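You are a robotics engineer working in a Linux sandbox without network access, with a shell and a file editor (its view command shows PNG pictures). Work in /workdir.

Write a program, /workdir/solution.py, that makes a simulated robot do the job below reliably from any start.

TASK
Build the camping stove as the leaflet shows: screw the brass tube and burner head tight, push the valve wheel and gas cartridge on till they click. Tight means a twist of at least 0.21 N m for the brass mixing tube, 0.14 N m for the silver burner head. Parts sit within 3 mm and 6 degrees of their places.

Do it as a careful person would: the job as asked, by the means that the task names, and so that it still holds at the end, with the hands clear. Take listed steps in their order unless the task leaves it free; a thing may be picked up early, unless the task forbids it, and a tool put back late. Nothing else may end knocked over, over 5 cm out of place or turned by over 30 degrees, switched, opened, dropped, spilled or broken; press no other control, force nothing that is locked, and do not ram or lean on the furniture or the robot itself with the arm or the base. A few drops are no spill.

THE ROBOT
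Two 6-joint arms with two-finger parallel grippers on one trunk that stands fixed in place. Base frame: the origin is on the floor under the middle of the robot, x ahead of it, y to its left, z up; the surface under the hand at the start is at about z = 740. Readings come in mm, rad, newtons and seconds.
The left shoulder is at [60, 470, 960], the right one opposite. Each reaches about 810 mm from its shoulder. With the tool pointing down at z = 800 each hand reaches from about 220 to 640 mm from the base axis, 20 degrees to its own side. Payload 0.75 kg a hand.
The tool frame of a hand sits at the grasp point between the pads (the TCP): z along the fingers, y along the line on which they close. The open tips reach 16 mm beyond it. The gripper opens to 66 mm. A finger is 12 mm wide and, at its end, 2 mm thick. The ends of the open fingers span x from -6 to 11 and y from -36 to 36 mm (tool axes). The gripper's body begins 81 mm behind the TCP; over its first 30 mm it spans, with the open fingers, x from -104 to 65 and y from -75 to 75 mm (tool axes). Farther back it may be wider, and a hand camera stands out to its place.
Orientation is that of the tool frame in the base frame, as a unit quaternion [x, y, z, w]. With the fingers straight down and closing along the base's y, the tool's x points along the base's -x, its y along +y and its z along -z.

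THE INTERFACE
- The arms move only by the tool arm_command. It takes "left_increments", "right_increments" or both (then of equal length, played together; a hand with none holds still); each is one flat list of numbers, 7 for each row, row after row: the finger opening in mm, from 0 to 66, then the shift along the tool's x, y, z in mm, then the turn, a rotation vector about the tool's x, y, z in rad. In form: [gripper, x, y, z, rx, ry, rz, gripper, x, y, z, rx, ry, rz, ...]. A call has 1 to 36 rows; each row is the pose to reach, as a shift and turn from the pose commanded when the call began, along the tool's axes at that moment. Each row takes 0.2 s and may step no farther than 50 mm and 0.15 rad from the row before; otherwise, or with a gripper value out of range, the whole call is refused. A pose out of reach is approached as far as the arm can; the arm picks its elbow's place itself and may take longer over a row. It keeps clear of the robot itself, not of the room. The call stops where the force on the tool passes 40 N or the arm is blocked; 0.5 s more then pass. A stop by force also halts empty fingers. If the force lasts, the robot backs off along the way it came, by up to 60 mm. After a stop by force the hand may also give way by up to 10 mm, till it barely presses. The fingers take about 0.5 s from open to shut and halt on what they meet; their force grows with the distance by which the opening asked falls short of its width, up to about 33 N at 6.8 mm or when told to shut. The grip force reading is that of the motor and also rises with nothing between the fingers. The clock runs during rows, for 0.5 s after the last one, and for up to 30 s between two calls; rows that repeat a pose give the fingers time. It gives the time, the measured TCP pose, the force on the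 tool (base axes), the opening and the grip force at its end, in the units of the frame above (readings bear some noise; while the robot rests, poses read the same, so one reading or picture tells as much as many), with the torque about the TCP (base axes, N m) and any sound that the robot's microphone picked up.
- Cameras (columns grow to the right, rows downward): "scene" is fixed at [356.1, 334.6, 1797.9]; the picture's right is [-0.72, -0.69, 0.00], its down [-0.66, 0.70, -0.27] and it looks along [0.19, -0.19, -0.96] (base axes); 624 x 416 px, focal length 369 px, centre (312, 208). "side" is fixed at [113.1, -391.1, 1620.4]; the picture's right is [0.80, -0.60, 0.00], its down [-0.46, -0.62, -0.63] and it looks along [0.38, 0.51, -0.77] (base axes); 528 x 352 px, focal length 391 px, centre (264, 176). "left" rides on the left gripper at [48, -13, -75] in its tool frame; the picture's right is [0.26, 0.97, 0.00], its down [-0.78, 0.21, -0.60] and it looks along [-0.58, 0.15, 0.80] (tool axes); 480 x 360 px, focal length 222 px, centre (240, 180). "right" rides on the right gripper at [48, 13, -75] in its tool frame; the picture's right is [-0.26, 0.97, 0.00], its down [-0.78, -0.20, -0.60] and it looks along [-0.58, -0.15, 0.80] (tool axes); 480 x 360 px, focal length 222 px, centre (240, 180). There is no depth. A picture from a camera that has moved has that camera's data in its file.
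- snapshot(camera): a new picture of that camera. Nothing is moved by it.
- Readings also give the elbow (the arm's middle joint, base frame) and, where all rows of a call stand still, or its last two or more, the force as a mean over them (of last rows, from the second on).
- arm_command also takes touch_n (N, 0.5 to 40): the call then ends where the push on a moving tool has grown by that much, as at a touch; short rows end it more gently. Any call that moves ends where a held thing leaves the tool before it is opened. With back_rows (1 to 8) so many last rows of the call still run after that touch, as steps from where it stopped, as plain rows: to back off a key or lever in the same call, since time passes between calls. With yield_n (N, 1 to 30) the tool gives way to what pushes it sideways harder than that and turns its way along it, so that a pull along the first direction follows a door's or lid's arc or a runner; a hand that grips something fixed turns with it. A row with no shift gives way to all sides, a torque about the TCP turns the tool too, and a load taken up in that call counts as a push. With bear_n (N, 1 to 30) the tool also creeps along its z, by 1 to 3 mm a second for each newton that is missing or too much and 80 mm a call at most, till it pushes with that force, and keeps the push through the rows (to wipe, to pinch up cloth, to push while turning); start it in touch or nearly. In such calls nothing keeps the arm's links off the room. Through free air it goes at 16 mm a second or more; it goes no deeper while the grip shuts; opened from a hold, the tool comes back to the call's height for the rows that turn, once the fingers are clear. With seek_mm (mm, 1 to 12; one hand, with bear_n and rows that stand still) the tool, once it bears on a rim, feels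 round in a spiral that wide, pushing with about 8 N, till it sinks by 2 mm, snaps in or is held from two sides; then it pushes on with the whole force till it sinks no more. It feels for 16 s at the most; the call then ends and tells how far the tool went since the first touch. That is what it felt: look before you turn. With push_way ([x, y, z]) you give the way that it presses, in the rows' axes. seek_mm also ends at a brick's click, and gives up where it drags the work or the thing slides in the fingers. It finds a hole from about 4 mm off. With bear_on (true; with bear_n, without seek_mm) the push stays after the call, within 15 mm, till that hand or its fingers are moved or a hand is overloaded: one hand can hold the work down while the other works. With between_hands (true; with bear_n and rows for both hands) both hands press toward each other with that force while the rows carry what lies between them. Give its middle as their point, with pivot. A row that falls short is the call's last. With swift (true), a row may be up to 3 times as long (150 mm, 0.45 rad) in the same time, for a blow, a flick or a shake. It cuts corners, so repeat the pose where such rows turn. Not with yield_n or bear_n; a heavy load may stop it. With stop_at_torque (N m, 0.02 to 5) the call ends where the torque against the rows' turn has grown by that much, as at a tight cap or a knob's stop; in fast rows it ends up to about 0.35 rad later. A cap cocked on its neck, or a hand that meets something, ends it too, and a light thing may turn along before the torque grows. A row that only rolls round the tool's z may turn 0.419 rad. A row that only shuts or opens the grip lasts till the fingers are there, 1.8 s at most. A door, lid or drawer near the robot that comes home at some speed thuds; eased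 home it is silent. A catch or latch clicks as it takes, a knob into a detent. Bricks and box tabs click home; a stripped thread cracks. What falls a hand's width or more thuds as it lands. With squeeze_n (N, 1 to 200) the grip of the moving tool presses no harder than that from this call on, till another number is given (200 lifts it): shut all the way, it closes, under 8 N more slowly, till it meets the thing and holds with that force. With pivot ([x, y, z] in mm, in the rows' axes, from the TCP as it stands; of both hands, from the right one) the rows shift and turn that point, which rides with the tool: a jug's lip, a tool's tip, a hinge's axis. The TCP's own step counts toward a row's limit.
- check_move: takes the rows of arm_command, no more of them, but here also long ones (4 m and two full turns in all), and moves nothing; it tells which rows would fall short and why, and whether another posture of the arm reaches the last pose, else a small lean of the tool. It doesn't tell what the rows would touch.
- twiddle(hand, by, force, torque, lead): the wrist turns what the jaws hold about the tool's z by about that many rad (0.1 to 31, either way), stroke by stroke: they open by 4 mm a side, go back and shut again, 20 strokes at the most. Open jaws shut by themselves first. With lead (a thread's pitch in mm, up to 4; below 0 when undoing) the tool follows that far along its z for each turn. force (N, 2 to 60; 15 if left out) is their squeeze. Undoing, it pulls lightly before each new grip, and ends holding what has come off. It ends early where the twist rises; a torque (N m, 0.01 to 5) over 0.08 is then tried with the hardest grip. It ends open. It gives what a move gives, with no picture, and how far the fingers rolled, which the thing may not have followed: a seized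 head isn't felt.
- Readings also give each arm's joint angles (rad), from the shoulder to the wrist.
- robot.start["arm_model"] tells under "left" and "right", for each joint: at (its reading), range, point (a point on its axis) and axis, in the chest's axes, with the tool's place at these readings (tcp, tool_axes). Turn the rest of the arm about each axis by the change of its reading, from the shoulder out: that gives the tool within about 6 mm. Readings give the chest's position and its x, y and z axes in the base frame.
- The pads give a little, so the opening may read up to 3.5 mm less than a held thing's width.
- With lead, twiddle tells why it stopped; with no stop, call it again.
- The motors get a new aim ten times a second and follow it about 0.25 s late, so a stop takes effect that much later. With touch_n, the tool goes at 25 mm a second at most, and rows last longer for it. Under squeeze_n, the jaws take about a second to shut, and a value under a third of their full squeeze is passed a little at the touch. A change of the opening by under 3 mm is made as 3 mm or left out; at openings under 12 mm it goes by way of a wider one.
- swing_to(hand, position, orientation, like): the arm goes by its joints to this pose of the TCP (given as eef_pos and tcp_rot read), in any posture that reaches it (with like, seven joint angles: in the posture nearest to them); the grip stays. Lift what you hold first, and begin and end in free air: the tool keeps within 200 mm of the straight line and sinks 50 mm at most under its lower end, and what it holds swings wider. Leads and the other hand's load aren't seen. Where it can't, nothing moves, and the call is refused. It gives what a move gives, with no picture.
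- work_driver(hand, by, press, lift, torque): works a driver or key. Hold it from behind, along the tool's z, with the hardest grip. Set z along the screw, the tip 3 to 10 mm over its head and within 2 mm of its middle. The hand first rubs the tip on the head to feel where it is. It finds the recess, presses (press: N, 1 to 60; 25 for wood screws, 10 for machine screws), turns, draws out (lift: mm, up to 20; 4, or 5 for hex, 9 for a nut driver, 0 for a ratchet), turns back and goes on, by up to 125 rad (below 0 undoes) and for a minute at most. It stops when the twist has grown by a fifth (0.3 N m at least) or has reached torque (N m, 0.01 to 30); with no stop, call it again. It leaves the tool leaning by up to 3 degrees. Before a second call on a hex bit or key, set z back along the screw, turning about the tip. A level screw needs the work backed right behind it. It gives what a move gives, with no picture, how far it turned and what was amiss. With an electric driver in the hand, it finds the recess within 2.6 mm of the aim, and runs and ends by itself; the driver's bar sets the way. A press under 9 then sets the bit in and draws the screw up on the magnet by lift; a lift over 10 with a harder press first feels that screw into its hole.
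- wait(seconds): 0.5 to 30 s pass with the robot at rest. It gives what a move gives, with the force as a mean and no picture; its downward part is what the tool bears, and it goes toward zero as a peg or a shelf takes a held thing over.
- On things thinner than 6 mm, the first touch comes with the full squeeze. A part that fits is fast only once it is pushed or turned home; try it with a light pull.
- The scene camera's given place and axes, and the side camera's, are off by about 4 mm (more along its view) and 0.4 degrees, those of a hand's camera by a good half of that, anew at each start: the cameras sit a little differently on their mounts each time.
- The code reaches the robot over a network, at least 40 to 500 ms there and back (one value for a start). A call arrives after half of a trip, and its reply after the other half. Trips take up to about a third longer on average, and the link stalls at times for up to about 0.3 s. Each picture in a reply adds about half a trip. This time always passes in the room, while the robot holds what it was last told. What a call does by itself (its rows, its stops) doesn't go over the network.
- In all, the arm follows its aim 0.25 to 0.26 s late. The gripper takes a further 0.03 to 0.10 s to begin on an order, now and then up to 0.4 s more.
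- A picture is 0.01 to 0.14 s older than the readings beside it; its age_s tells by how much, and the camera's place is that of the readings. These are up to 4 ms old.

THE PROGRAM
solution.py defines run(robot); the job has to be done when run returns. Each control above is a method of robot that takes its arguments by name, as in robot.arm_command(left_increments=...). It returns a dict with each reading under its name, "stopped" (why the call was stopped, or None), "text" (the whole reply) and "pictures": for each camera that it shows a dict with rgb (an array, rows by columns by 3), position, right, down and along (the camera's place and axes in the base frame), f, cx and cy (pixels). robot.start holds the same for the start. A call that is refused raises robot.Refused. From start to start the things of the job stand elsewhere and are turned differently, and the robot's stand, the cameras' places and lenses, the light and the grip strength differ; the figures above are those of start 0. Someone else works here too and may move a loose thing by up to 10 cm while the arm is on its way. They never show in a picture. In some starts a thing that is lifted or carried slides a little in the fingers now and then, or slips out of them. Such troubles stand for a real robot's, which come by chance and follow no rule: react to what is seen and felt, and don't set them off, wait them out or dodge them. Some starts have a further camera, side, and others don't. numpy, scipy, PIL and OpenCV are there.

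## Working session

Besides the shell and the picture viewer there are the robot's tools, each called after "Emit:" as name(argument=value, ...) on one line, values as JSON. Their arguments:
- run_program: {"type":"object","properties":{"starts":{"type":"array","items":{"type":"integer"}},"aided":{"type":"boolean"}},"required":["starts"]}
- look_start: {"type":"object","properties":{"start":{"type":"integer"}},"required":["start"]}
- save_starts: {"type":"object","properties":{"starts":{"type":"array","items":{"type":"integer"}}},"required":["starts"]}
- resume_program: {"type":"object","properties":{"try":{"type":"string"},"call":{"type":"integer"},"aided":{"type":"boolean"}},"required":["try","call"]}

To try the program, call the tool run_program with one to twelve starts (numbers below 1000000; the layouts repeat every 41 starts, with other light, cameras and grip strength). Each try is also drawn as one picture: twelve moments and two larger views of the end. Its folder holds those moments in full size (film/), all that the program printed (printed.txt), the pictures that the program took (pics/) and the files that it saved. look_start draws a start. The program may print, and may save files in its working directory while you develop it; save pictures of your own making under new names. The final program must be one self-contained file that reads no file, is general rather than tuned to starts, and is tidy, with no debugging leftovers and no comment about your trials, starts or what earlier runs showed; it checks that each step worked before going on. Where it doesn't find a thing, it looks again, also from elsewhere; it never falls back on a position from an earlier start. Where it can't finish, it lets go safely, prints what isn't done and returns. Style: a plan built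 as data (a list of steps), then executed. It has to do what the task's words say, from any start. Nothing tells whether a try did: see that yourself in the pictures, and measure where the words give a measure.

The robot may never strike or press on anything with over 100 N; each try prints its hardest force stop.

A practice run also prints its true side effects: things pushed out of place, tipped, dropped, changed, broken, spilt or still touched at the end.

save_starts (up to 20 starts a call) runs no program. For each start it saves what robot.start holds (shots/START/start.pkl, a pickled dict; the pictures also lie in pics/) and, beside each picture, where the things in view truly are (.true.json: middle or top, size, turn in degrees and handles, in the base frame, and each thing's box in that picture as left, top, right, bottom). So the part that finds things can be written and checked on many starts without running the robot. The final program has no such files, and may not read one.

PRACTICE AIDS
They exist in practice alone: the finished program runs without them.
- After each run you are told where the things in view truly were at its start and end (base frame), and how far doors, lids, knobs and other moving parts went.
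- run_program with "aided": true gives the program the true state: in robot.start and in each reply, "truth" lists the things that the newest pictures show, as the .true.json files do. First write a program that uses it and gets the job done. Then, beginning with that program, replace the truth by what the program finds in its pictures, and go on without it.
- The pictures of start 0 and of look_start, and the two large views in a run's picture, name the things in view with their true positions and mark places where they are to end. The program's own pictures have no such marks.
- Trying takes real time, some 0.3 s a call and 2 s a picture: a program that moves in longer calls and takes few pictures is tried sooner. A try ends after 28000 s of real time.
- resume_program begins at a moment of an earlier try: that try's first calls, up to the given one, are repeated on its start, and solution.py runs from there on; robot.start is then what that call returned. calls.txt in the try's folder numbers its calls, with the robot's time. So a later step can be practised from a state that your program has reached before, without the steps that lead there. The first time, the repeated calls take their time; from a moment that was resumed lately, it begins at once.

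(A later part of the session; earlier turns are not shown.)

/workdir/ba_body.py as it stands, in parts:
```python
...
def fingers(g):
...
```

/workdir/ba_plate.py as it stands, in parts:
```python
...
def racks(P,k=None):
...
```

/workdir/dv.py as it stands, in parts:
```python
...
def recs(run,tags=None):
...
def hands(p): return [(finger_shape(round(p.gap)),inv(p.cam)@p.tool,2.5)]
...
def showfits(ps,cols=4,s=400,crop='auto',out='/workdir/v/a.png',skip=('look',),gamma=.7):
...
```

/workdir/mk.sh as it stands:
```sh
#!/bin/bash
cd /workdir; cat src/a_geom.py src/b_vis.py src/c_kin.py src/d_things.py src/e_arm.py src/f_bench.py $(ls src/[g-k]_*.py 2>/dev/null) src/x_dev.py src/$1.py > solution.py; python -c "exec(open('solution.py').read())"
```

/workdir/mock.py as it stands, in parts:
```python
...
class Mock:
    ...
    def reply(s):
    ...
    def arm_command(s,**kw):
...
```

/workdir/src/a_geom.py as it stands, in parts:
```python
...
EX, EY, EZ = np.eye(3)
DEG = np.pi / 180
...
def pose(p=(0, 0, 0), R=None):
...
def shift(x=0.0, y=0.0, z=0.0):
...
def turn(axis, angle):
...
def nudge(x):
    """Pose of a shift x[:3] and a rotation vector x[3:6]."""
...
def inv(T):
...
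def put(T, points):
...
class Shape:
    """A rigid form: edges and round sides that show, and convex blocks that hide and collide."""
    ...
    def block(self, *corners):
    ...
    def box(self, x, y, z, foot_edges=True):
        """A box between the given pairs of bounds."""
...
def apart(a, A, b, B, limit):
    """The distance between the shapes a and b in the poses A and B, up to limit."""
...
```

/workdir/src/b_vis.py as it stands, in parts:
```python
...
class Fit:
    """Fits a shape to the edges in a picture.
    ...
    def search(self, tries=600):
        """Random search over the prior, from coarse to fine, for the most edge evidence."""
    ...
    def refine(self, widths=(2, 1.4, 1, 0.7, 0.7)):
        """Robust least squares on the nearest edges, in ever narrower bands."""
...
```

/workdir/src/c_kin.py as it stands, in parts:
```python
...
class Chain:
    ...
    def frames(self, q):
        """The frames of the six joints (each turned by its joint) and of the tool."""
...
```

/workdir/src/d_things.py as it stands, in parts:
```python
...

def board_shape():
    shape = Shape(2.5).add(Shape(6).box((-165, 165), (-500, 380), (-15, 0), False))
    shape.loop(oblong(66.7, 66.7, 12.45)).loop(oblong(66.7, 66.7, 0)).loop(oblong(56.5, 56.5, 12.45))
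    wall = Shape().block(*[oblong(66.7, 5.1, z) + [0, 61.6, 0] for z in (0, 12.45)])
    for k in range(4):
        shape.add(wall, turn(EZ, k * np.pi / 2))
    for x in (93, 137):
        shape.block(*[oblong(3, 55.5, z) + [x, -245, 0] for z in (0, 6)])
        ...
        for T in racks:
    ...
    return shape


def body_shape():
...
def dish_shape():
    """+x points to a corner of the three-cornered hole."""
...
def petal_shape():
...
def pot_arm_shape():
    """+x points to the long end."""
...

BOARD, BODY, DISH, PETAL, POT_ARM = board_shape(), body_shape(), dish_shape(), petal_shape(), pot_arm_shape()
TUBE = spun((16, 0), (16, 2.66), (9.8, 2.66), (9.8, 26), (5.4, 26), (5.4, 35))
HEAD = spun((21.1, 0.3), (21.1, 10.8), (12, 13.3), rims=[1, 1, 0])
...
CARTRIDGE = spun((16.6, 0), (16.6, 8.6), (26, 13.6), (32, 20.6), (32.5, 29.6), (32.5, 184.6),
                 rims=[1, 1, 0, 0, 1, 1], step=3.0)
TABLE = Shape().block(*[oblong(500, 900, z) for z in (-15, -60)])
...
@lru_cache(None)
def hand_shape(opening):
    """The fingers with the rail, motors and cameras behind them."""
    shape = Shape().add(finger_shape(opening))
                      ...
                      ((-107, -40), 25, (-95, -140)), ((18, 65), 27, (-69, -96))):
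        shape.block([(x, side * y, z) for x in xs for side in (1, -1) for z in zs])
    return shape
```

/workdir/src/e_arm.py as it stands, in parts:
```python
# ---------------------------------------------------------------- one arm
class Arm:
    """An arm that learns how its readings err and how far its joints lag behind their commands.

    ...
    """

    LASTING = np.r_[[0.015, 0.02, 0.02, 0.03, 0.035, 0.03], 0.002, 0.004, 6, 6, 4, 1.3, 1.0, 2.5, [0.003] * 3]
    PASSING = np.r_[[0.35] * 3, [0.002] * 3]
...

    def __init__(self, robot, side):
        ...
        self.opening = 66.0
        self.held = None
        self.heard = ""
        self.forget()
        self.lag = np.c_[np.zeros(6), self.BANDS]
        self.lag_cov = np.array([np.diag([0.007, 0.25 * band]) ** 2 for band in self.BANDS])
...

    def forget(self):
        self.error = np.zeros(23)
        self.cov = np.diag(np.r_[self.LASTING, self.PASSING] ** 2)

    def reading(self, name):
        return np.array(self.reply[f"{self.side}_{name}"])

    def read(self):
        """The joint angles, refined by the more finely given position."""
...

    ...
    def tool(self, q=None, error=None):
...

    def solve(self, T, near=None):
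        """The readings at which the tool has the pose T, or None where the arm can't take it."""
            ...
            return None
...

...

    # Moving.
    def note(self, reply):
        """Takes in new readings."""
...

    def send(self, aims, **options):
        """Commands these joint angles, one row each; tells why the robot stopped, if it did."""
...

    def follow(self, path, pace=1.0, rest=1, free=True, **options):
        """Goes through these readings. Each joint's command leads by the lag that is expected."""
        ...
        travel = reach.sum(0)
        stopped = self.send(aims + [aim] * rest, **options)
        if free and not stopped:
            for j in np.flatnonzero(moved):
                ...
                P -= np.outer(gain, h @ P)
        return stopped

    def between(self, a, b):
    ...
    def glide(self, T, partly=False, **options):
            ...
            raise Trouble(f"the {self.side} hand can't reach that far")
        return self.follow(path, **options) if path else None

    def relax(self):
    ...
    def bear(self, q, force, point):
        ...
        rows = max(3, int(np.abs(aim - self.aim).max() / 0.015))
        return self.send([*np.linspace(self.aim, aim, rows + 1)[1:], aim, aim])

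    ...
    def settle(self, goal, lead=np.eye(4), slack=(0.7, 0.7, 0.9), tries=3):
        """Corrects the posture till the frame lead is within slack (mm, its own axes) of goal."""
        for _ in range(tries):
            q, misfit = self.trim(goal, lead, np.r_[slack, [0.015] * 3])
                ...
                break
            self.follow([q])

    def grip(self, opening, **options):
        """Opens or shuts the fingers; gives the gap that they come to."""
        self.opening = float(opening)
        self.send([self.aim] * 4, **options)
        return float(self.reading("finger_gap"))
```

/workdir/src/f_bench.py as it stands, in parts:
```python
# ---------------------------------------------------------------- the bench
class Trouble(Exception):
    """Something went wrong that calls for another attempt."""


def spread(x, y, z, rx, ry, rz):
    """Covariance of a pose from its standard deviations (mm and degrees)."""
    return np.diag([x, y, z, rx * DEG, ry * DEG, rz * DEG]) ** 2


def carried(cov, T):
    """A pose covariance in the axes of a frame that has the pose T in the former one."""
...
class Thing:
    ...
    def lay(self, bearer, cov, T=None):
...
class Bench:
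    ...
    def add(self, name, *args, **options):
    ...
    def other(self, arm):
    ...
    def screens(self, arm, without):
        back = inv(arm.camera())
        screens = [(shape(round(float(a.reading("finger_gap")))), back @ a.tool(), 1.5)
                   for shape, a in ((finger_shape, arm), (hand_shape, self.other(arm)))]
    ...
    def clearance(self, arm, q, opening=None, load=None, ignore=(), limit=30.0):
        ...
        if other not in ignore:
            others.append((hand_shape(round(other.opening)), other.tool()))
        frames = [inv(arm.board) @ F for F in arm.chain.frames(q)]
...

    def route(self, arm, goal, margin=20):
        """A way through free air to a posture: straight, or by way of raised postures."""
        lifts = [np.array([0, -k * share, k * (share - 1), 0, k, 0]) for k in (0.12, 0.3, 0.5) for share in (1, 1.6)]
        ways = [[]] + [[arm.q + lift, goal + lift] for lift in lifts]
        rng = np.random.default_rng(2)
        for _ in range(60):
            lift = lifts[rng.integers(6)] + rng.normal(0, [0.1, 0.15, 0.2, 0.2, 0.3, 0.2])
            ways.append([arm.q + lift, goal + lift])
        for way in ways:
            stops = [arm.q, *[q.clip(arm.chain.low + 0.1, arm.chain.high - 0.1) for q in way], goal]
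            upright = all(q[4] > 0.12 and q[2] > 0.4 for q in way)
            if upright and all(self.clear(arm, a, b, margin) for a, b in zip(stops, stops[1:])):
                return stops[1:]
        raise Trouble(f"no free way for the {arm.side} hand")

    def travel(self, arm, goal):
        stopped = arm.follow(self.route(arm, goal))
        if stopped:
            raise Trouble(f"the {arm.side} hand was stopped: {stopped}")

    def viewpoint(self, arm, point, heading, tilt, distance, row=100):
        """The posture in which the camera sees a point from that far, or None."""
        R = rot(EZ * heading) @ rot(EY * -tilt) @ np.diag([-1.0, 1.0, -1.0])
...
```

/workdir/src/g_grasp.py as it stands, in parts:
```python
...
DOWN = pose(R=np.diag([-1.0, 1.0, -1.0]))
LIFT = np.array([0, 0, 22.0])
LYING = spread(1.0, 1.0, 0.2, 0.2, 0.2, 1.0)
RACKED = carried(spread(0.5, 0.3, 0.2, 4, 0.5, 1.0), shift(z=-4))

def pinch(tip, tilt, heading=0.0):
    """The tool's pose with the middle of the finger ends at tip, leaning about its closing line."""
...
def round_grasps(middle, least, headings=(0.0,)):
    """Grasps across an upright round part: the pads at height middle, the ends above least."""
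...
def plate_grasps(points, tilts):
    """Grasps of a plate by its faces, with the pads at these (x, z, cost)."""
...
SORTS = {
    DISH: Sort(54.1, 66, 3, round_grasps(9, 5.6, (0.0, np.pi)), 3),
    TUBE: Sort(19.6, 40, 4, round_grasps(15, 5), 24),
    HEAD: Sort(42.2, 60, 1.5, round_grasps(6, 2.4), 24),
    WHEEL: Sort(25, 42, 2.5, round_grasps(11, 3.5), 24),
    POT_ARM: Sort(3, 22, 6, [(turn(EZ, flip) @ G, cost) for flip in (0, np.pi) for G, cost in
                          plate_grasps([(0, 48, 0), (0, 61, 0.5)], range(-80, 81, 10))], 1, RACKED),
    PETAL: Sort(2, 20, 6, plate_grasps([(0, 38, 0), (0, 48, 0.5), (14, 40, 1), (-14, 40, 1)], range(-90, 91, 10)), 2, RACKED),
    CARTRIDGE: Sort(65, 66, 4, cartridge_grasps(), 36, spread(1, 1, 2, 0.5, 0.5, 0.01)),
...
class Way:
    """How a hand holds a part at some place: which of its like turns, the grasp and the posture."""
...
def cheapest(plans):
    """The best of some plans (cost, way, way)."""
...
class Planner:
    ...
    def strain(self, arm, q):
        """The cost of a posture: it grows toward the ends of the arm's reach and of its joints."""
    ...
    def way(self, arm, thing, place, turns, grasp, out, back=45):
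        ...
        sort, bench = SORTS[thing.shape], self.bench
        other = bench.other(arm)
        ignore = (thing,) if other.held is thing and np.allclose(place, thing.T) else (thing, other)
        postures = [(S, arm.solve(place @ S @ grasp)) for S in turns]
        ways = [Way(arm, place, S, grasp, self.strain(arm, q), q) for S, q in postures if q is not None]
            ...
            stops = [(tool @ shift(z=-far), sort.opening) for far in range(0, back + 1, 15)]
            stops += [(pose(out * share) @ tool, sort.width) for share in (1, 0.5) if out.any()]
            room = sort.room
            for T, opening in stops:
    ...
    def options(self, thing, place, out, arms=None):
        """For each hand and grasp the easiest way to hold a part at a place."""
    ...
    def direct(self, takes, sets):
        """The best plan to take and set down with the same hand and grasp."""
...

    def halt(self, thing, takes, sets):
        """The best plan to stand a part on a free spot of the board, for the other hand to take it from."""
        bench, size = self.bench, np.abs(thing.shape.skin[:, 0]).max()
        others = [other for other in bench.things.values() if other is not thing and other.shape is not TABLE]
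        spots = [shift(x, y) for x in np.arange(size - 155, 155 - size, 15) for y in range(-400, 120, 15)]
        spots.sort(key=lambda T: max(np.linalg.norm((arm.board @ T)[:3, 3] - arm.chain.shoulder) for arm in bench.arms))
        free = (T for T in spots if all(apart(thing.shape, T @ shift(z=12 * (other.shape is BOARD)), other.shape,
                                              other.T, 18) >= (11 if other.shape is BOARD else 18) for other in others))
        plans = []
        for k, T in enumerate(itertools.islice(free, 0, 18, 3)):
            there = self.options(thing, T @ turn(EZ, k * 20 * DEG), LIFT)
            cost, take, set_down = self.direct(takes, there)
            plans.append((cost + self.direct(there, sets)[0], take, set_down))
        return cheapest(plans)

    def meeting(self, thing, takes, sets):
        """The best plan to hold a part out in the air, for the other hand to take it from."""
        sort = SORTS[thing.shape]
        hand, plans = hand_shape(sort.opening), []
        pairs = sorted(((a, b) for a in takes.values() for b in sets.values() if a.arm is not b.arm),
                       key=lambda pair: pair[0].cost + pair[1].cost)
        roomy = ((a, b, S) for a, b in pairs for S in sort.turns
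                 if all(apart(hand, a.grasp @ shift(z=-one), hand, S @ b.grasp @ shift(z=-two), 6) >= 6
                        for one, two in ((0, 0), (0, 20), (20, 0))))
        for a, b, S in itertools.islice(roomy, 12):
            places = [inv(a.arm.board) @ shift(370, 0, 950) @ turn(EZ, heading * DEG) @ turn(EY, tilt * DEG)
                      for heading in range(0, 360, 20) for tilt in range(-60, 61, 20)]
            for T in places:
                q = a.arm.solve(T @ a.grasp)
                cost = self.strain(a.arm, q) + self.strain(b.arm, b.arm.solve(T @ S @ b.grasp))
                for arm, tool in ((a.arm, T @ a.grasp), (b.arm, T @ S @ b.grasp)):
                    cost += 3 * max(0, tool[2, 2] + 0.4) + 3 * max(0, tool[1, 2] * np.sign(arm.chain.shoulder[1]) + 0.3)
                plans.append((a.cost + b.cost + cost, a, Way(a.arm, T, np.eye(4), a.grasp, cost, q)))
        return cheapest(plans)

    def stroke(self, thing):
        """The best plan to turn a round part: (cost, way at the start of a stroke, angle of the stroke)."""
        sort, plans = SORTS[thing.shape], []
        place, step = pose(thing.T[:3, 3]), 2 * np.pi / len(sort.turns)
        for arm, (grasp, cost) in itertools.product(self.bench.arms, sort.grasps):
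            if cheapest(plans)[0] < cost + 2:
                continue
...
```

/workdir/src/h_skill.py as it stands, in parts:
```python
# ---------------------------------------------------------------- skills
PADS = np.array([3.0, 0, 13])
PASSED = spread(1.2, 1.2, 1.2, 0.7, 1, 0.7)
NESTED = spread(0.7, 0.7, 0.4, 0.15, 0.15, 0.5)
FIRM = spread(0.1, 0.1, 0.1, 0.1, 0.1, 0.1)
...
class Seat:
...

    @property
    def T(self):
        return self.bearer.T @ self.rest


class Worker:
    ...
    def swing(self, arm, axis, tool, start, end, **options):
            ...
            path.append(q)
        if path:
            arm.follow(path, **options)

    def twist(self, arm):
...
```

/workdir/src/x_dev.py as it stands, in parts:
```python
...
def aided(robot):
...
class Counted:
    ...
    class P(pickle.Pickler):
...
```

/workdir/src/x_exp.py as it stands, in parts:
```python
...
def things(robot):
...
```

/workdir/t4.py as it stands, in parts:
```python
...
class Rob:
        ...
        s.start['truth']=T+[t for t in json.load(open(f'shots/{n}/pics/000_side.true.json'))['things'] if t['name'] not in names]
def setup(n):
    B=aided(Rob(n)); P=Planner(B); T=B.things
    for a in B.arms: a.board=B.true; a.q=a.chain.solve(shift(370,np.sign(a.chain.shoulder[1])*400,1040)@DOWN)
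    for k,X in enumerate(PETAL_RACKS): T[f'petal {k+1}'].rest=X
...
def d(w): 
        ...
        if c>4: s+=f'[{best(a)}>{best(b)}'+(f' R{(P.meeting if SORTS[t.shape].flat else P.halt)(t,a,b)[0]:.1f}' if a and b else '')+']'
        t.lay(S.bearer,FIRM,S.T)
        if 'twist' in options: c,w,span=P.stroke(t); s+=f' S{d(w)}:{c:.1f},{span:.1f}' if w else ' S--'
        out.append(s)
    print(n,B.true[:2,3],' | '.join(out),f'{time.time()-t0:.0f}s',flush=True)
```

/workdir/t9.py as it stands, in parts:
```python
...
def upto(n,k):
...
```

```bash
cd /workdir; cp -r src old/src5; grep -h -B1 "heard: snap" runs/029*/notes.txt | grep -v "^--" | grep -v "heard\|stops" | cut -c1-120; python - <<'E'
import re
def sub(f,a,b,cnt=1):
    s=open(f).read(); assert a in s,(f,a); open(f,'w').write(s.replace(a,b,cnt))
sub('src/d_things.py','''def hand_shape(opening):
    """The fingers with the rail, motors and cameras behind them."""''','''def hand_shape(opening, margin=0):
    """The fingers with the rail, motors and cameras behind them, the latter grown by a margin."""''')
sub('src/d_things.py','''        shape.block([(x, side * y, z) for x in xs for side in (1, -1) for z in zs])
''','''        xs, zs = np.add(xs, (-margin, margin)), np.add(zs, (margin, -margin))
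        shape.block([(x, side * (y + margin), z) for x in xs for side in (1, -1) for z in zs])
''')
sub('src/f_bench.py','others.append((hand_shape(round(other.opening)), other.tool()))','others.append((hand_shape(round(other.gap), 25), other.tool()))')
sub('src/f_bench.py','shape(round(float(a.reading("finger_gap"))))','shape(round(a.gap))')
s=open('src/f_bench.py').read(); i=s.index('    def route('); j=s.index('    def viewpoint(')
s=s[:i]+'''    def route(self, arm, goal, margin=20):
        """A way through free air to a posture: straight, or by way of raised postures at either end."""
        rng = np.random.default_rng(2)
        lifts = [np.array([0, -k * share, k * (share - 1), 0, k, 0]) for k in (0.12, 0.3, 0.5) for share in (1, 1.6)]
        pairs = sorted(itertools.product([np.zeros(6)] + lifts, repeat=2), key=lambda pair: np.abs(pair).sum())
        pairs += [[lifts[rng.integers(6)] + rng.normal(0, [0.1, 0.15, 0.2, 0.2, 0.3, 0.2]) for _ in "ab"] for _ in range(60)]

        @lru_cache(None)
        def clear(a, b):
            return a == b or self.clear(arm, np.array(a), np.array(b), margin)

        for up, down in pairs:
            way = [q + lift for q, lift in ((arm.q, up), (goal, down)) if lift.any()]
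            stops = [tuple(q) for q in (arm.q, *way, goal)]
            if all(arm.chain.easy(q) for q in way) and all(clear(a, b) for a, b in zip(stops, stops[1:])):
                return [*way, goal]
        raise Trouble(f"there is no free way for the {arm.side} hand")

    def travel(self, arm, goal):
        arm.follow(self.route(arm, goal))

'''+s[j:]
s=s.replace('''class Trouble(Exception):
    """Something went wrong that calls for another attempt."""


''','')
open('src/f_bench.py','w').write(s)
sub('src/c_kin.py','''    def solve(self, T''','''    def easy(self, q):
        """Whether a posture keeps well off the joints' ends and off the arm's singular postures."""
        inside = (q > self.low + 0.06).all() and (q < self.high - 0.06).all()
        return inside and q[4] > 0.12 and q[2] > 0.4 and np.linalg.norm((self.frames(q)[4][:3, 3] - self.shoulder)[:2]) > 200

    def solve(self, T''')
sub('src/e_arm.py','''class Arm:
''','''class Trouble(Exception):
    """Something went wrong that calls for another attempt."""


class Stopped(Trouble):
    """A move was cut short."""


class Arm:
''')
sub('src/e_arm.py','''    def read(self):''','''    @property
    def gap(self):
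        return float(self.reading("finger_gap"))

    def read(self):''')
sub('src/e_arm.py','6, 6, 4, 1.3','8, 8, 6, 1.3')
s=open('src/e_arm.py').read(); i=s.index('    def send('); j=s.index('    def follow(')
s=s[:i]+'''    def send(self, aims):
        """Commands these joint angles, one row each."""
        for first in range(0, len(aims), 30):
            part, origin = aims[first:first + 30], self.chain.tool(self.aim)
            rows = [float(v) for q in part for v in (self.opening, *gap(origin, self.chain.tool(q)))]
            self.note(self.robot.arm_command(**{f"{self.side}_increments": rows}))
            self.aim = part[-1]
            stopped, short = self.reply["stopped"], "out of reach" in self.reply["text"]
            if stopped or short:
                self.aim = self.q if stopped else self.q + self.lag[:, 0] + self.way * self.lag[:, 1]
                self.way = np.zeros(6)
                self.lag_cov[:, 0, 0] += 0.005 ** 2
            if self.held and (self.gap < self.least_gap or "left the tool" in str(stopped)):
                thing, self.held = self.held, None
                thing.lose()
                raise Trouble(f"the {thing.name} slipped out of the {self.side} hand")
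            if stopped or short:
                raise Stopped(f"the {self.side} hand was stopped: {stopped or 'out of reach'}")

'''+s[j:]
s=s.replace("def follow(self, path, pace=1.0, rest=1, free=True, **options):","def follow(self, path, pace=1.0, free=True):")
s=s.replace('''        stopped = self.send(aims + [aim] * rest, **options)
        if free and not stopped:''','''        self.send(aims + [aim])
        if free:''').replace("        return stopped\n","")
s=s.replace("        return self.follow(path, **options) if path else None\n","        if path:\n            self.follow(path, **options)\n")
s=s.replace("        return self.send([*np.linspace","        self.send([*np.linspace")
s=s.replace('''    def grip(self, opening, **options):
        """Opens or shuts the fingers; gives the gap that they come to."""
        self.opening = float(opening)
        self.send([self.aim] * 4, **options)
        return float(self.reading("finger_gap"))''','''    def grip(self, opening):
        """Opens or shuts the fingers."""
        self.opening = float(opening)
        self.send([self.aim] * 4)''')
s=s.replace("        self.held = None\n        self.heard","        self.held, self.least_gap = None, 0.0\n        self.heard")
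s=s.replace('''        self.forget()
''','''        self.error = np.zeros(23)
        self.cov = np.diag(np.r_[self.LASTING, self.PASSING] ** 2)
''').replace('''    def forget(self):
        self.error = np.zeros(23)
        self.cov = np.diag(np.r_[self.LASTING, self.PASSING] ** 2)

''','')
s=s.replace('''    # Moving.
''','''    def unsettle(self, distance):
        """Allows for the board having slid and turned by about so many mm."""
        self.cov[[0, 8, 9], [0, 8, 9]] += (distance * np.array([0.002, 1.2, 1.2])) ** 2

    # Moving.
''')
s=s.replace('''        """Corrects the posture till the frame lead is within slack (mm, its own axes) of goal."""
''','''        """Corrects the posture till the frame lead is about within slack (mm, its own axes) of goal."""
''').replace('''            self.follow([q])

    def grip''','''            self.follow([q])
        if np.linalg.norm(gap(self.tool() @ lead, goal)[:3]) > 5:
            raise Trouble(f"the {self.side} hand doesn't get to where it should")

    def grip''')
open('src/e_arm.py','w').write(s)

# ---- planner
s=open('src/g_grasp.py').read()
s=s.replace("round_grasps(15, 5)","round_grasps(16, 6.5)")
s=s.replace("plate_grasps([(0, 48, 0), (0, 61, 0.5)], range(-80, 81, 10))","plate_grasps([(0, 48, 0), (0, 61, 0.5), (0, 32, 1.5)], range(-80, 81, 10))")
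s=s.replace("[(0, 38, 0), (0, 48, 0.5), (14, 40, 1), (-14, 40, 1)]","[(0, 38, 0), (0, 48, 0.5), (15, 41, 1), (-15, 41, 1), (12, 28, 1.5), (-12, 28, 1.5)]")
s=s.replace('''        other = bench.other(arm)
        ignore = (thing,) if other.held is thing and np.allclose(place, thing.T) else (thing, other)
''','''        ignore = thing, bench.other(arm)
''')
s=s.replace('''            stops += [(pose(out * share) @ tool, sort.width) for share in (1, 0.5) if out.any()]
''','''            stops += [(pose(out * share) @ tool, sort.width) for share in (1, 0.5) if out.any()]
''')
i=s.index('    def meeting('); j=s.index('    def stroke(')
s=s[:i]+'''    def meeting(self, thing, takes, sets):
        """The best plan to pass a part on in the air: (cost, way to take it, the two hands' ways there)."""
        sort, plans = SORTS[thing.shape], []
        pairs = sorted(((a, b) for a in takes.values() for b in sets.values() if a.arm is not b.arm),
                       key=lambda pair: pair[0].cost + pair[1].cost)
        stages = [(0, 0, sort.width, sort.width)] + [(one, two, *openings) for far in (0, 20) for one, two, openings in (
            (0, far, (sort.width, sort.opening)), (far, 0, (sort.opening, sort.width)))]
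        roomy = ((a, b, S) for a, b in pairs for S in sort.turns
                 if np.linalg.norm(put(a.grasp, PADS) - put(S @ b.grasp, PADS)) > 17
                 and all(apart(hand_shape(round(first), 30), a.grasp @ shift(z=-one),
                               hand_shape(round(second)), S @ b.grasp @ shift(z=-two), 6) >= 6
                         for one, two, first, second in stages))
        for a, b, S in itertools.islice(roomy, 10):
            for heading, tilt in itertools.product(range(0, 360, 20), range(-60, 61, 20)):
                T = inv(a.arm.board) @ shift(370, 0, 950) @ turn(EZ, heading * DEG) @ turn(EY, tilt * DEG)
                ways = [Way(way.arm, T, U, way.grasp, 0, way.arm.solve(T @ U @ way.grasp))
                        for way, U in ((a, np.eye(4)), (b, S))]
                cost = a.cost + b.cost
                for way in ways:
                    along = (way.T @ way.grasp)[:3, 2]
                    cost += self.strain(way.arm, way.q) + 3 * max(0, along[2] + 0.4)
                    cost += 3 * max(0, along[1] * np.sign(way.arm.chain.shoulder[1]) + 0.3)
                plans.append((cost, a, ways))
        return cheapest(plans)

'''+s[j:]
s=s.replace("LIFT = np.array([0, 0, 22.0])\n","LIFT = np.array([0, 0, 22.0])\nPADS = np.array([3.0, 0, 13])\n")
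open('src/g_grasp.py','w').write(s)
sub('src/h_skill.py','PADS = np.array([3.0, 0, 13])\n','')
s=open('t4.py').read()
s=s.replace("def setup(n):\n    B=aided(Rob(n));","import os\nTH=float(os.environ.get('TH',0))\ndef setup(n):\n    B=aided(Rob(n)); B.boss=B.true[:2,3].copy(); B.true=B.true@shift(165,-500)@turn(EZ,TH*DEG)@shift(-165,500);").replace("shift(370,np.sign(a.chain.shoulder[1])*400,1040)","shift(290,np.sign(a.chain.shoulder[1])*490,1040)")
s=s.replace("        out.append(s)\n","        if c>3 or 'S' in s and not w: out.append(s)\n").replace("print(n,B.true[:2,3]","print(n,B.boss")
s=s.replace("""        t.lay(S.bearer,FIRM,S.T)
        if 'twist' in options: c,w,span=P.stroke(t); s+=f' S{d(w)}:{c:.1f},{span:.1f}' if w else ' S--'""","""        t.lay(S.bearer,FIRM,S.T)
        if 'twist' in options:
            c2,w2,span=P.stroke(t)
            if c2>5: c=9; s+=f' S{d(w2)}:{c2:.1f},{span:.1f}' if w2 else ' S--'""").replace(" or 'S' in s and not w","")
open('t4.py','w').write(s)
E
export OMP_NUM_THREADS=1; (TH=5.2 python t4.py 0 1 9 39 8 2 3 10 > v/o1.txt 2>&1 &  TH=0 python t4.py 8 2 3 10 7 12 25 28 > v/o2.txt 2>&1; wait); cat v/o1.txt; echo; cat v/o2.txt
```

```text
[881]   thumb 18 [ 1.04 -0.24  1.15] [ 6.8 -9.  20.3]
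[829]   thumb 12 [ 0.27 -0.59  1.48] [ 0.3 -3.1 12.2]
[834]   thumb 12 [ 1.8  -1.36  4.27] [ 1.5 -3.  12.8]
[998]   thumb 21 [ 3.23 -0.32  0.79] [ 4.3 -8.7 21.2]
[920]   thumb 15 [ 6.9  -2.53  4.11] [ 3.6  1.3 17.6]
[1592]   push 14 -> [ 1.21 -2.03  0.72 -0.68 -1.17 -0.82] [-10.1 -27.1   3.6]
0 [558. 150.] dis --[r0:0.0>l10:0.1 Rinf] | tub l50:7.7[r10:0.2>l10:0.1 R1.0] | hea r50:9.4[r20:1.0>l10:0.1 R1.9] | whe r30:3.6 | pet300 --[l10:0.0>r52:2.0 R4.1] | pet360 l52:3.8 | car r36:6.6[r36:4.8>r25:0.3 R7.7] 44s
1 [558. 200.] dis --[r0:0.0>l10:0.1 R2.1] | hea l50:7.3[r10:0.3>l0:0.0 R1.3] | whe l40:5.4[r30:1.4>l20:0.4 R3.0] | pet300 --[l0:0.0>r52:5.3 R7.1] | pet360 l34:3.5 | car --[NONE>r36:0.8] 31s
9 [558. 100.] dis r40:5.2[r0:0.0>l20:0.4 R3.9] | tub r40:4.8[r20:0.5>l20:0.4 R1.7] | hea r40:4.6[r0:0.0>l10:0.3 R1.6] | pet300 --[l10:0.1>r43:1.0 R2.7] | pet360 l52:4.1[l0:0.0>l61:2.4 Rinf] | car r36:3.9 36s
39 [558.  50.] tub r30:2.7 Sl30:6.0,1.8 | hea l20:2.1 Sl30:6.0,1.8 | pot210 --[l0:0.0>r30:0.3 R3.8] | pet300 --[l20:0.2>r43:0.6 R2.6] | pet240 l34:4.9[l10:0.1>r20:0.2 R5.3] | pet360 l61:6.5[l0:0.0>l61:3.4 Rinf] 32s
8 [508.   0.] pot210 --[l0:0.0>r10:0.0 R3.8] | pet300 --[l20:0.2>r26:0.1 R2.4] | pet240 --[l10:0.1>r17:0.0 R2.9] | pet360 l52:3.9 38s
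2 [508. 150.] dis r50:6.8[r0:0.0>l0:0.0 R6.8] | hea l30:4.1[r10:0.1>l0:0.0 R0.6] | pet300 --[l0:0.0>r43:1.0 R2.9] 37s
3 [508. 100.] dis r30:3.7 | hea r30:3.2 | pet300 --[l0:0.0>r34:0.5 R2.7] 32s
10 [458.   0.] pot210 --[l0:0.0>r0:0.0 R3.6] | pet300 --[l10:0.1>r20:0.0 R2.5] | pet240 l34:5.1[l0:0.0>r17:0.0 R2.7] 41s

8 [508.   0.] tub r20:1.9 Sr30:7.1,1.6 | hea r30:2.0 Sr30:7.1,1.6 | pot210 --[l0:0.0>r20:0.2 R3.7] | pet300 --[l20:0.5>r34:0.3 R2.5] | pet240 --[l20:0.2>r17:0.1 R3.4] | pet360 --[l10:0.0>NONE] 32s
2 [508. 150.] dis --[r0:0.0>l10:0.1 R7.8] | hea l30:3.9 | whe r40:3.8 | pet300 --[l10:0.0>r52:2.2 R4.1] | pet360 l52:5.9[l0:0.0>l52:1.9 Rinf] | car r31:3.6 28s
3 [508. 100.] dis r50:6.8[r0:0.0>l10:0.3 R2.9] | tub --[NONE>l10:0.2] | hea r40:6.0[r10:0.3>l10:0.2 R1.8] | pet300 --[l10:0.1>r43:1.0 R2.9] | pet360 l52:5.3[l0:0.0>l61:2.7 Rinf] 32s
10 [458.   0.] tub r20:1.1 Sl20:5.1,1.8 | hea r20:0.9 Sl20:5.2,1.8 | pot210 --[l0:0.0>r10:0.1 R3.7] | pet300 --[l20:0.2>r26:0.1 R2.5] | pet240 l34:3.2 | pet360 l52:4.6[l0:0.0>l61:2.6 Rinf] 35s
7 [458.  50.] pet300 --[l10:0.0>r34:0.2 R2.6] | pet360 l52:3.4 34s
/workdir/t4.py:18: RuntimeWarning: invalid value encountered in arccos
  t=w.arm.tool(w.q); return f'{w.arm.side[0]}{np.degrees(np.arccos(-t[2,2])):.0f}'
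12 [458. 200.] dis l50:7.4[r0:0.0>lnan:0.0 R2.6] | whe r40:4.0[r10:0.2>l0:0.1 R0.5] 34s
25 [408.   0.] pet300 --[l10:0.0>r20:0.0 R2.7] 38s
28 [458. 100.] dis r40:4.8[r0:0.0>l10:0.1 R1.4] | pet300 --[l0:0.0>r34:0.5 R2.8] 35s
```

```bash
cd /workdir; python - <<'E'
s=open('src/g_grasp.py').read()
i=s.index('    def halt('); j=s.index('    def meeting(')
s=s[:i]+'''    def halt(self, thing, takes, sets):
        """The best plan to stand a part on a free spot of the board: (cost, way to take it, way to stand it)."""
        bench, plans, tried = self.bench, [], []
        others = [other for other in bench.things.values() if other is not thing and other.shape is not TABLE]
        spots = [shift(x, y) for x in range(-135, 136, 10) for y in range(-450, 120, 10)]
        spots.sort(key=lambda T: max(np.linalg.norm((arm.board @ T)[:3, 3] - arm.chain.shoulder) for arm in bench.arms))
        for T in spots:
            if len(tried) < (5 if cheapest(plans)[0] < 8 else 15) and all(np.linalg.norm(T - S) > 25 for S in tried) \\
                    and apart(thing.shape, T @ shift(z=1), RACKS, np.eye(4), 10) >= 10 \\
                    and all(apart(thing.shape, T, other.shape, other.T, 12) >= 12 for other in others if other.shape is not BOARD):
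                tried.append(T)
                there = self.options(thing, T @ turn(EZ, len(tried) * 25 * DEG), LIFT)
                cost, take, set_down = self.direct(takes, there)
                plans.append((cost + self.direct(there, sets)[0], take, set_down))
        return cheapest(plans)

'''+s[j:]
open('src/g_grasp.py','w').write(s)
s=open('src/d_things.py').read()
s=s.replace('''def board_shape():
    shape = Shape(2.5).add(Shape(6).box((-165, 165), (-500, 380), (-15, 0), False))
''','''def racks_shape():
    """What is fixed on the board: the stove's nest, the cartridge's rails and the racks."""
    shape = Shape(2.5)
''').replace('''BOARD, BODY, DISH, PETAL, POT_ARM = board_shape(), body_shape(), dish_shape(), petal_shape(), pot_arm_shape()
''','''RACKS, BODY, DISH, PETAL, POT_ARM = racks_shape(), body_shape(), dish_shape(), petal_shape(), pot_arm_shape()
BOARD = Shape(2.5).add(Shape(6).box((-165, 165), (-500, 380), (-15, 0), False)).add(RACKS)
''')
open('src/d_things.py','w').write(s)
E
cat > t13.py <<'E'
exec(open('t9.py').read().split("if __name__=='__main__':\n  for n in map(int,sys.argv[1:]):\n    B,P,T,t,S=upto(n,11)")[0])
for n in (1,0):
  B,P,T,t,S=upto(n,14-1); so=SORTS[CARTRIDGE]
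  for dy in (0,40,80):
    place=shift(y=-dy)@t.T; out=[]
    for z in (100,120,140,160,172):
      r=[]
      for tilt in (-60,-45,-30,30,45,60):
        for beyond in (14,8,3):
          G=shift(z=z)@turn(EY,np.pi/2+tilt*DEG)@shift(z=-beyond)@pinch((0,0,0),0)
          w=P.way(B.right,t,place,so.turns,G,LIFT)
          if w: r.append((round(w.cost,1),tilt,beyond))
      out.append(f'{z}:{min(r,default=None)}')
    print(n,dy,*out)
E
export OMP_NUM_THREADS=1; TH=5.2 python t13.py | sed 's/np.float64//g' & TH=5.2 python t4.py 0 2 4 21 | cut -c1-150; wait
```

```text
1 0 100:None 120:((2.7), -30, 3) 140:((1.8), -30, 3) 160:((1.4), -30, 3) 172:((1.2), -30, 3)
1 40 100:((1.8), -30, 3) 120:((1.4), -30, 3) 140:((1.2), -30, 3) 160:((1.0), -30, 3) 172:((1.0), -30, 3)
1 80 100:((1.2), -30, 3) 120:((1.0), -30, 3) 140:((0.9), -30, 3) 160:((0.8), -30, 3) 172:((0.8), -30, 3)
0 0 100:((1.5), -30, 3) 120:((1.2), -30, 3) 140:((1.1), -30, 3) 160:((0.9), -30, 3) 172:((0.8), -30, 3)
0 40 100:((1.1), -30, 3) 120:((0.9), -30, 3) 140:((0.8), -30, 3) 160:((0.7), -30, 3) 172:((0.7), -30, 3)
0 80 100:((0.8), -30, 3) 120:((0.7), -30, 3) 140:((0.7), -30, 3) 160:((0.7), -30, 3) 172:((0.6), -30, 3)
0 [558. 150.] dis --[r0:0.0>l10:0.1 R1.2] | tub l50:7.7[r10:0.2>l10:0.1 R1.1] | hea r50:9.4[r20:1.0>l10:0.1 R1.8] | whe r30:3.6 | pet300 --[l10:0.0>r5
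2 [508. 150.] dis r50:6.8[r0:0.0>l0:0.0 R2.0] | hea l30:4.1[r10:0.1>l0:0.0 R0.6] | pet300 --[l0:0.0>r43:1.0 R2.9] 34s
4 [558. 150.] dis --[r0:0.0>l10:0.1 R7.5] | tub l40:4.6[l40:2.9>l10:0.1 R4.9] | pet300 --[l10:0.0>r52:2.0 R4.1] | pet360 l52:3.8 | car r36:6.6[r36:4.8
21 [558. 150.] dis --[r10:0.2>l10:0.1 R1.3] | tub l30:3.7 | hea r50:9.1[r10:0.2>l10:0.1 R1.2] | whe r30:3.5 | pet300 --[l10:0.0>r52:2.0 R4.1] | pet360
```

```bash
cd /workdir; for s in 34 22; do grep -v "stops so far" runs/029_start$s/notes.txt | sed -n '/STEP pot arm 1/,/STEP petal 1/p' | grep -E "STEP|push|seated|pot arm . n.*" | grep -B2 -A0 "seated" | grep -v "^--\| n[0-9]" | cut -c1-120; done; grep -A14 "TROUBLE petal 1" runs/029_start34/notes.txt | head -0; sed -n '/STEP petal 2/,/seated/p' runs/029_start37/notes.txt | grep -E "toward \[.*\] (4|1) |push|petal 2 n" | cut -c1-130 | head -32
```

```text
[1061]   push 5 -> [-1.   -0.35  0.27  0.19  0.14  0.09] [ 5.2 -5.4  5.1]
[1066] seated [0.1  0.09 0.01 2.77 0.09 0.01]
[1113]   push 5 -> [-0.4   0.43  1.94  0.05 -0.1  -0.27] [ 1.1 -2.5  2.5]
[1119] seated [-0.03  0.06 -0.    0.07 -0.03  0.32]
[1166]   push 5 -> [-1.18 -0.51  1.88 -0.1   0.3   0.11] [ 3.8 -4.8  4. ]
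[1172] seated [-0.33 -0.32 -0.01 -2.6  -0.43 -0.01]
[1000]   push 5 -> [ 1.01  0.21  1.76  0.02 -0.25 -0.35] [ 3.5 -3.3  4.6]
[1006] seated [ 0.05 -0.02 -0.   -0.14  0.07 -0.4 ]
[1048]   push 5 -> [-0.66 -0.31  0.07 -0.04 -0.13  0.09] [ 3.8 -4.   8.1]
[1054] seated [-0.1  -0.05 -0.01 -0.02 -0.1  -0.01]
[1103]   push 5 -> [-0.63  0.71  0.4   0.19 -0.05 -0.26] [ 8.4 -9.2  8.4]
[1108] seated [-0.37  0.21 -0.02  0.19 -0.26 -0.17]
  l petal 2 n91 sup0.75 z2.2 [ 0.11 -0.15 -0.02  5.37  0.1  -0.24]
  l petal 2 n51 sup0.62 z1.6 [ 0.45 -0.16 -1.09  0.23 -0.81 -0.02]
  l petal 2 n51 sup0.76 z0.9 [ 0.36 -0.2  -0.22 -0.07 -1.11 -0.22]
[1242]   toward [0. 0.] 4 -> [ 0.65  0.43  5.76  0.01 -0.25  0.06] [-5.5  7.6  2.6]
[1243]   toward [0. 0.] 1 -> [ 0.82  0.06  4.27 -0.06 -0.17 -0.12] [-3.7  2.7  7.8]
[1245]   push 7 -> [ 1.03  0.07  4.14  0.17 -0.33 -0.08] [ 3.4 -8.9 12.8]
  l petal 2 n52 sup0.79 z0.4 [ 0.34 -0.04  0.13  0.06 -0.52 -0.15]
  l petal 2 n54 sup0.75 z1.0 [ 1.69 -0.06  0.09 -0.03 -2.53 -0.17]
[1259]   toward [-0.5  0. ] 4 -> [ 1.11  0.2   4.48  0.14 -0.23  0.05] [-7.5 10.4  3. ]
[1261]   toward [-0.5  0. ] 1 -> [ 1.16  0.1   4.42  0.13 -0.24  0.04] [-0.1 -2.2  6.5]
[1262]   push 7 -> [ 1.43 -0.09  4.27  0.26 -0.36 -0.19] [-2.5 -1.8 13.4]
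  l petal 2 n54 sup0.71 z0.5 [ 0.55  0.1  -0.03  0.13 -0.54 -0.12]
  l petal 2 n54 sup0.76 z0.5 [ 0.36 -0.16  0.   -0.17 -0.45 -0.09]
[1276]   toward [-0.5  0. ] 4 -> [ 1.67 -0.29  4.4  -0.31 -0.3   0.29] [  9.4 -13.4   9.1]
[1277]   toward [-0.5  0. ] 1 -> [ 1.67 -0.42  4.44 -0.22 -0.39  0.18] [ 5.7 -8.   9. ]
[1279]   push 7 -> [ 1.69  0.13  4.34  0.31 -0.53 -0.31] [-6.6  3.1 11.3]
  l petal 2 n54 sup0.76 z0.4 [-0.14 -0.03 -0.51 -0.05 -0.06  0.06]
  l petal 2 n54 sup0.79 z0.5 [-0.76  0.04 -0.24  0.03  0.77  0.1 ]
[1291]   toward [-0.5  0. ] 4 -> [ 0.32 -0.04  7.67 -0.13 -0.22  0.  ] [ 5.7 -8.7 -0.7]
[1293]   toward [-0.5  0. ] 1 -> [ 0.03 -0.19  3.74 -0.11 -0.3  -0.11] [ 1.1 -3.8  8.5]
[1295]   push 7 -> [ 0.05 -0.38  3.58  0.33 -0.62 -0.41] [-1.1 -2.5 12.7]
  l petal 2 n53 sup0.77 z0.5 [ 0.45  0.12 -0.16  0.1  -0.71  0.18]
  l petal 2 n53 sup0.79 z0.3 [ 0.15  0.07 -0.34  0.01 -0.22  0.06]
[1308]   toward [-0.75  0.5 ] 4 -> [-0.79 -0.13  4.23  0.02 -0.07  0.04] [ 0.  -1.3  4.7]
[1309]   toward [-0.75  0.5 ] 1 -> [-0.71 -0.15  3.28 -0.04 -0.06 -0.1 ] [-0.8 -1.   7.8]
[1311]   push 5 -> [-0.62 -0.19  3.23  0.19 -0.14 -0.27] [-9.7  9.6  7.1]
  l petal 2 n109 sup0.84 z1.5 [ 0.26  0.16  0.01  4.79  0.19 -0.24]
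```

```bash
cd /workdir; for s in 37 18 22 20 17 34; do grep -v "stops so far" runs/029_start$s/notes.txt | awk '/STEP/{n=$3 $4 $5} /direct.*tilt/{t=$NF} /push 5/{gsub(/[\[\]]/," "); printf "%s(%d):%.1f ", substr(n,1,3) substr(n,length(n)),t,$7} END{print ""}'; done; python - <<'E'
exec(open('/workdir/dv.py').read())
P=recs('029_start37',['petal 2'])
showfits([P[i] for i in (0,3,4,6,12,13)],cols=3,s=520,crop=(130,30,370,210),skip=('look','tight','body'))
E
```

```text
dish(10):-0.1 tube(10):3.3 head(0):6.0 pot1(0):0.8 pot2(0):0.2 pot3(0):1.8 pet1(20):3.2 pet2(0):3.2 pet3(10):2.4 pet4(10):0.7 pet5(10):0.0 pet6(0):0.5 
dish(30):-0.5 tube(0):4.2 head(30):2.7 pot1(0):-0.4 pot2(0):-0.1 pot3(0):-0.2 pet1(0):-0.2 pet2(20):0.2 
dish(30):0.7 tube(30):4.1 head(0):5.7 pot1(0):1.8 pot2(0):0.1 pot3(0):0.4 pet1(0):-0.3 pet2(20):0.4 
dish(20):-0.4 tube(10):3.1 head(20):6.6 head(20):6.5 pot2(0):1.8 pot3(10):0.4 pet1(0):-0.1 pet2(30):0.6 
dish(20):0.1 tube(10):3.0 head(0):6.2 pot2(0):0.2 pot3(0):0.9 pet1(40):-0.2 
dish(10):0.0 tube(0):4.4 head(0):6.3 pot1(0):0.3 pot2(0):1.9 pot3(0):1.9 
```

View /workdir/v/a.png

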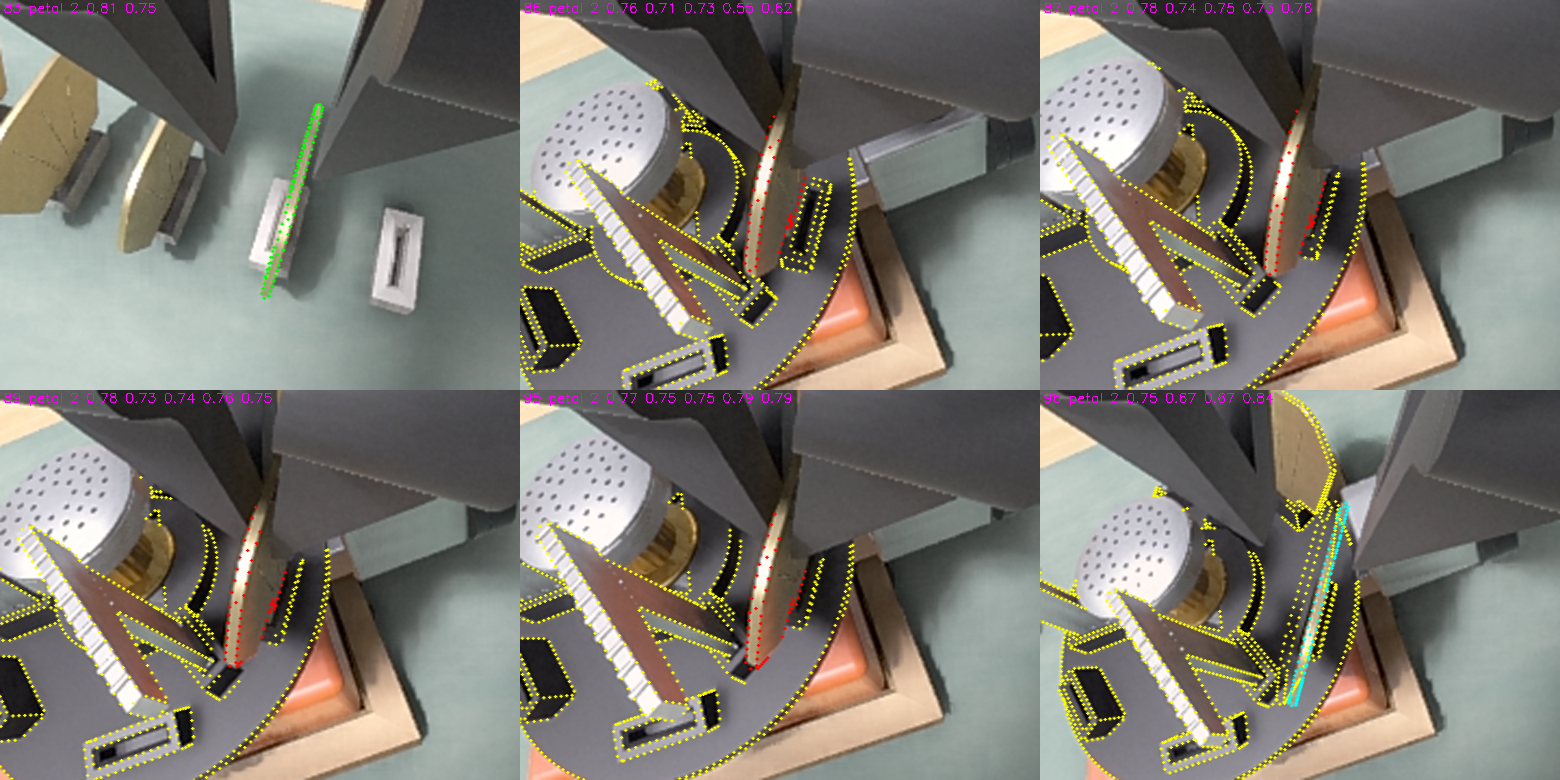

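```bash
cd /workdir; cat > t14.py <<'E'
exec(open('/workdir/dv.py').read())
for run,names in (('029_start37',['petal 1','petal 2','petal 3','petal 4','petal 5','pot arm 3']),('029_start34',['pot arm 2','pot arm 3']),('029_start18',['petal 1','petal 2'])):
  for name in names:
    P=[p for p in recs(run,[name]) if any(f[0]=='tight' for f in p.fits)][:3]; out=[]; T0=None
    for p in P:
        shape=PETAL if name[1]=='e' else POT_ARM
        T=[f[1] for f in p.fits if f[0]=='tight'][0]; T0=T if T0 is None else T0
        rest=inv(p.tool)@p.cam@T0; c=put(inv(rest),PADS)
        f=Fit(p,shape,T0,carried(spread(2,.2,4,.3,4,.3),pose(-c)),hands(p)).search().refine((2,1.4,1,.7,.7,.5,.5))
        g=gap(pose(c),nudge(f.x)@pose(c)); sd=np.sqrt(np.diag(carried(f.cov,pose(c))))
        out.append(f'x{g[0]:5.1f} z{g[2]:5.1f}({sd[2]:.1f}) r{g[4]/DEG:5.1f} s{f.support:.2f} footz{f.x[2]:5.1f}')
    print(run[-2:],name,np.round(c[[0,2]]),' | '.join(out))
E
python t14.py
```

```text
37 petal 1 [-3. 35.] x -0.3 z -1.2(1.4) r  0.2 s0.74 footz -1.2 | x -0.4 z -1.4(1.4) r  0.8 s0.75 footz -1.4 | x -0.5 z -1.1(1.4) r  0.7 s0.75 footz -1.2
37 petal 2 [-1. 35.] x -1.0 z -1.7(1.1) r  1.3 s0.62 footz -1.7 | x -0.1 z -1.0(1.3) r -1.1 s0.67 footz -0.9 | x -0.9 z -2.0(1.1) r -0.2 s0.76 footz -2.0
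37 petal 3 [ 1. 35.] x -0.0 z  0.1(1.2) r -0.6 s0.77 footz  0.1 | x -0.0 z  0.1(1.2) r -0.7 s0.74 footz  0.1 | x -0.2 z  0.3(1.1) r  0.8 s0.72 footz  0.4
37 petal 4 [ 1. 35.] x -1.0 z -1.4(1.2) r  4.1 s0.61 footz -1.2 | x  0.1 z  0.1(1.2) r -1.5 s0.68 footz  0.1
37 petal 5 [ 0. 35.] x -0.4 z -0.1(1.2) r -1.2 s0.71 footz -0.1 | x -0.6 z -0.1(1.2) r -1.0 s0.73 footz -0.1
37 pot arm 3 [ 0. 45.] x -0.1 z -1.9(1.3) r  0.7 s0.79 footz -1.9 | x -0.2 z -2.0(2.1) r  1.2 s0.75 footz -2.0 | x -0.1 z -1.7(1.3) r  0.0 s0.80 footz -1.7
34 pot arm 2 [ 0. 45.] x  0.1 z  0.1(1.5) r -0.2 s0.77 footz  0.1 | x  0.1 z -0.3(1.5) r -0.1 s0.70 footz -0.3
34 pot arm 3 [ 0. 45.] x -0.0 z  0.1(1.5) r  0.2 s0.71 footz  0.1 | x  0.1 z  0.1(1.5) r -0.1 s0.72 footz  0.1
18 petal 1 [-1. 35.] x  0.2 z -0.1(1.1) r -0.2 s0.69 footz -0.1 | x  0.2 z -0.3(1.1) r -0.1 s0.72 footz -0.3
18 petal 2 [ 1. 35.] x  0.1 z -0.1(1.1) r  0.8 s0.69 footz -0.1 | x  0.3 z  0.1(1.2) r -1.3 s0.70 footz  0.1
```

```bash
cd /workdir; for s in 37 18 20 17 34; do grep -v "stops so far" runs/029_start$s/notes.txt | awk '/STEP/{printf "\n%s: ",$3} / turn /{if($5!=h){printf "|%.1f ",$5; h=$5}; printf "%d ",$7*100}' | grep -E "tube|head" | grep "|" | cut -c1-330; done; python - <<'E'
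import pickle
print([round(pickle.load(open(f'/workdir/shots/{n}/start.pkl','rb'))['left_gripper_force'],1) for n in range(5)], list(pickle.load(open(f'/workdir/shots/0/start.pkl','rb')).keys()))
E
```

```text
tube: |4.1 -3 -4 2 |3.3 4 -2 -2 |3.0 5 2 7 -3 4 4 7 0 7 |3.1 3 -4 -1 |2.6 -4 3 4 4 -4 7 -5 -1 -3 |1.9 -4 -5 5 7 2 7 -3 -3 -1 |1.3 2 6 5 5 10 13 20 21 12 3 17 18 |1.0 8 24 14 10 27 
head: |5.9 4 2 -4 |5.4 -4 -3 -4 |4.7 -5 0 4 |4.0 1 0 4 |3.2 7 -3 -6 |2.4 3 -1 -5 4 -1 1 2 -5 7 |1.6 4 -2 -2 18 26 39 
tube: |4.1 -2 3 0 |3.6 -1 3 1 |2.9 -2 -4 -2 6 8 0 1 -3 0 |2.8 -7 -2 0 8 7 -2 -2 -3 0 |2.2 6 5 4 3 3 -3 -4 4 2 |1.8 4 3 1 0 -3 -4 -2 -4 9 |1.2 3 -1 -1 7 1 27 
head: |6.0 6 6 5 |5.5 0 -4 1 |4.8 2 3 2 |4.1 1 5 1 |3.2 6 2 4 |2.5 -3 3 -2 1 7 -4 -1 -2 -4 |1.7 -2 6 0 -3 16 20 26 47 
tube: |5.2 -2 -1 -4 |5.1 2 2 -4 |4.3 0 7 2 |3.6 -5 3 4 |3.2 2 -4 -1 |2.6 -2 2 1 4 5 3 3 1 3 |2.1 0 0 1 3 1 24 28 
head: |6.5 -2 0 -1 |5.8 1 1 -1 |5.1 2 5 1 |4.5 -4 0 0 |3.5 3 2 -1 |2.9 4 -3 -1 2 2 3 -6 1 -3 |2.1 5 2 4 21 26 36 
tube: |4.3 -2 -2 4 |4.2 3 -1 1 |4.5 -1 -7 8 |3.7 1 3 4 |3.5 -4 8 4 |3.0 4 5 6 1 11 9 9 5 6 9 |2.3 -7 -2 0 0 26 
head: |6.3 -5 6 7 |5.7 -1 6 -5 |4.9 -5 4 2 |4.1 8 5 5 |3.2 -3 6 5 |2.5 10 -4 9 9 4 11 5 -5 0 -8 3 |1.7 2 2 0 2 27 32 
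tube: |3.6 2 -2 -3 |3.8 8 -6 7 |3.1 5 -6 11 |2.9 7 -6 -2 5 6 -3 -4 -4 -3 |2.2 4 8 -2 7 3 -3 8 -3 -5 |1.8 1 3 4 5 4 11 -1 -2 -4 |1.3 4 10 6 4 -2 22 19 5 22 5 23 |1.1 21 22 11 31 
head: |6.1 4 9 4 |5.5 5 -1 -2 |4.7 2 7 8 |4.0 5 0 -1 |3.2 3 10 -5 |2.3 1 -3 5 3 2 1 0 1 2 |1.5 -2 0 0 17 19 36 
[0.1, 0.0, 0.1, 0.2, 0.1] ['stopped', 'text', 'time_s', 'left_eef_pos', 'left_tcp_rot', 'left_wrist_force', 'left_moment', 'left_finger_gap', 'left_gripper_force', 'left_joint angles', 'left_elbow', 'right_eef_pos', 'right_tcp_rot', 'right_wrist_force', 'right_moment', 'right_finger_gap', 'right_gripper_force', 'right_joint angles', 'right_elbow', 'chest position', 'chest axes', 'pictures', 'arm_model']
```

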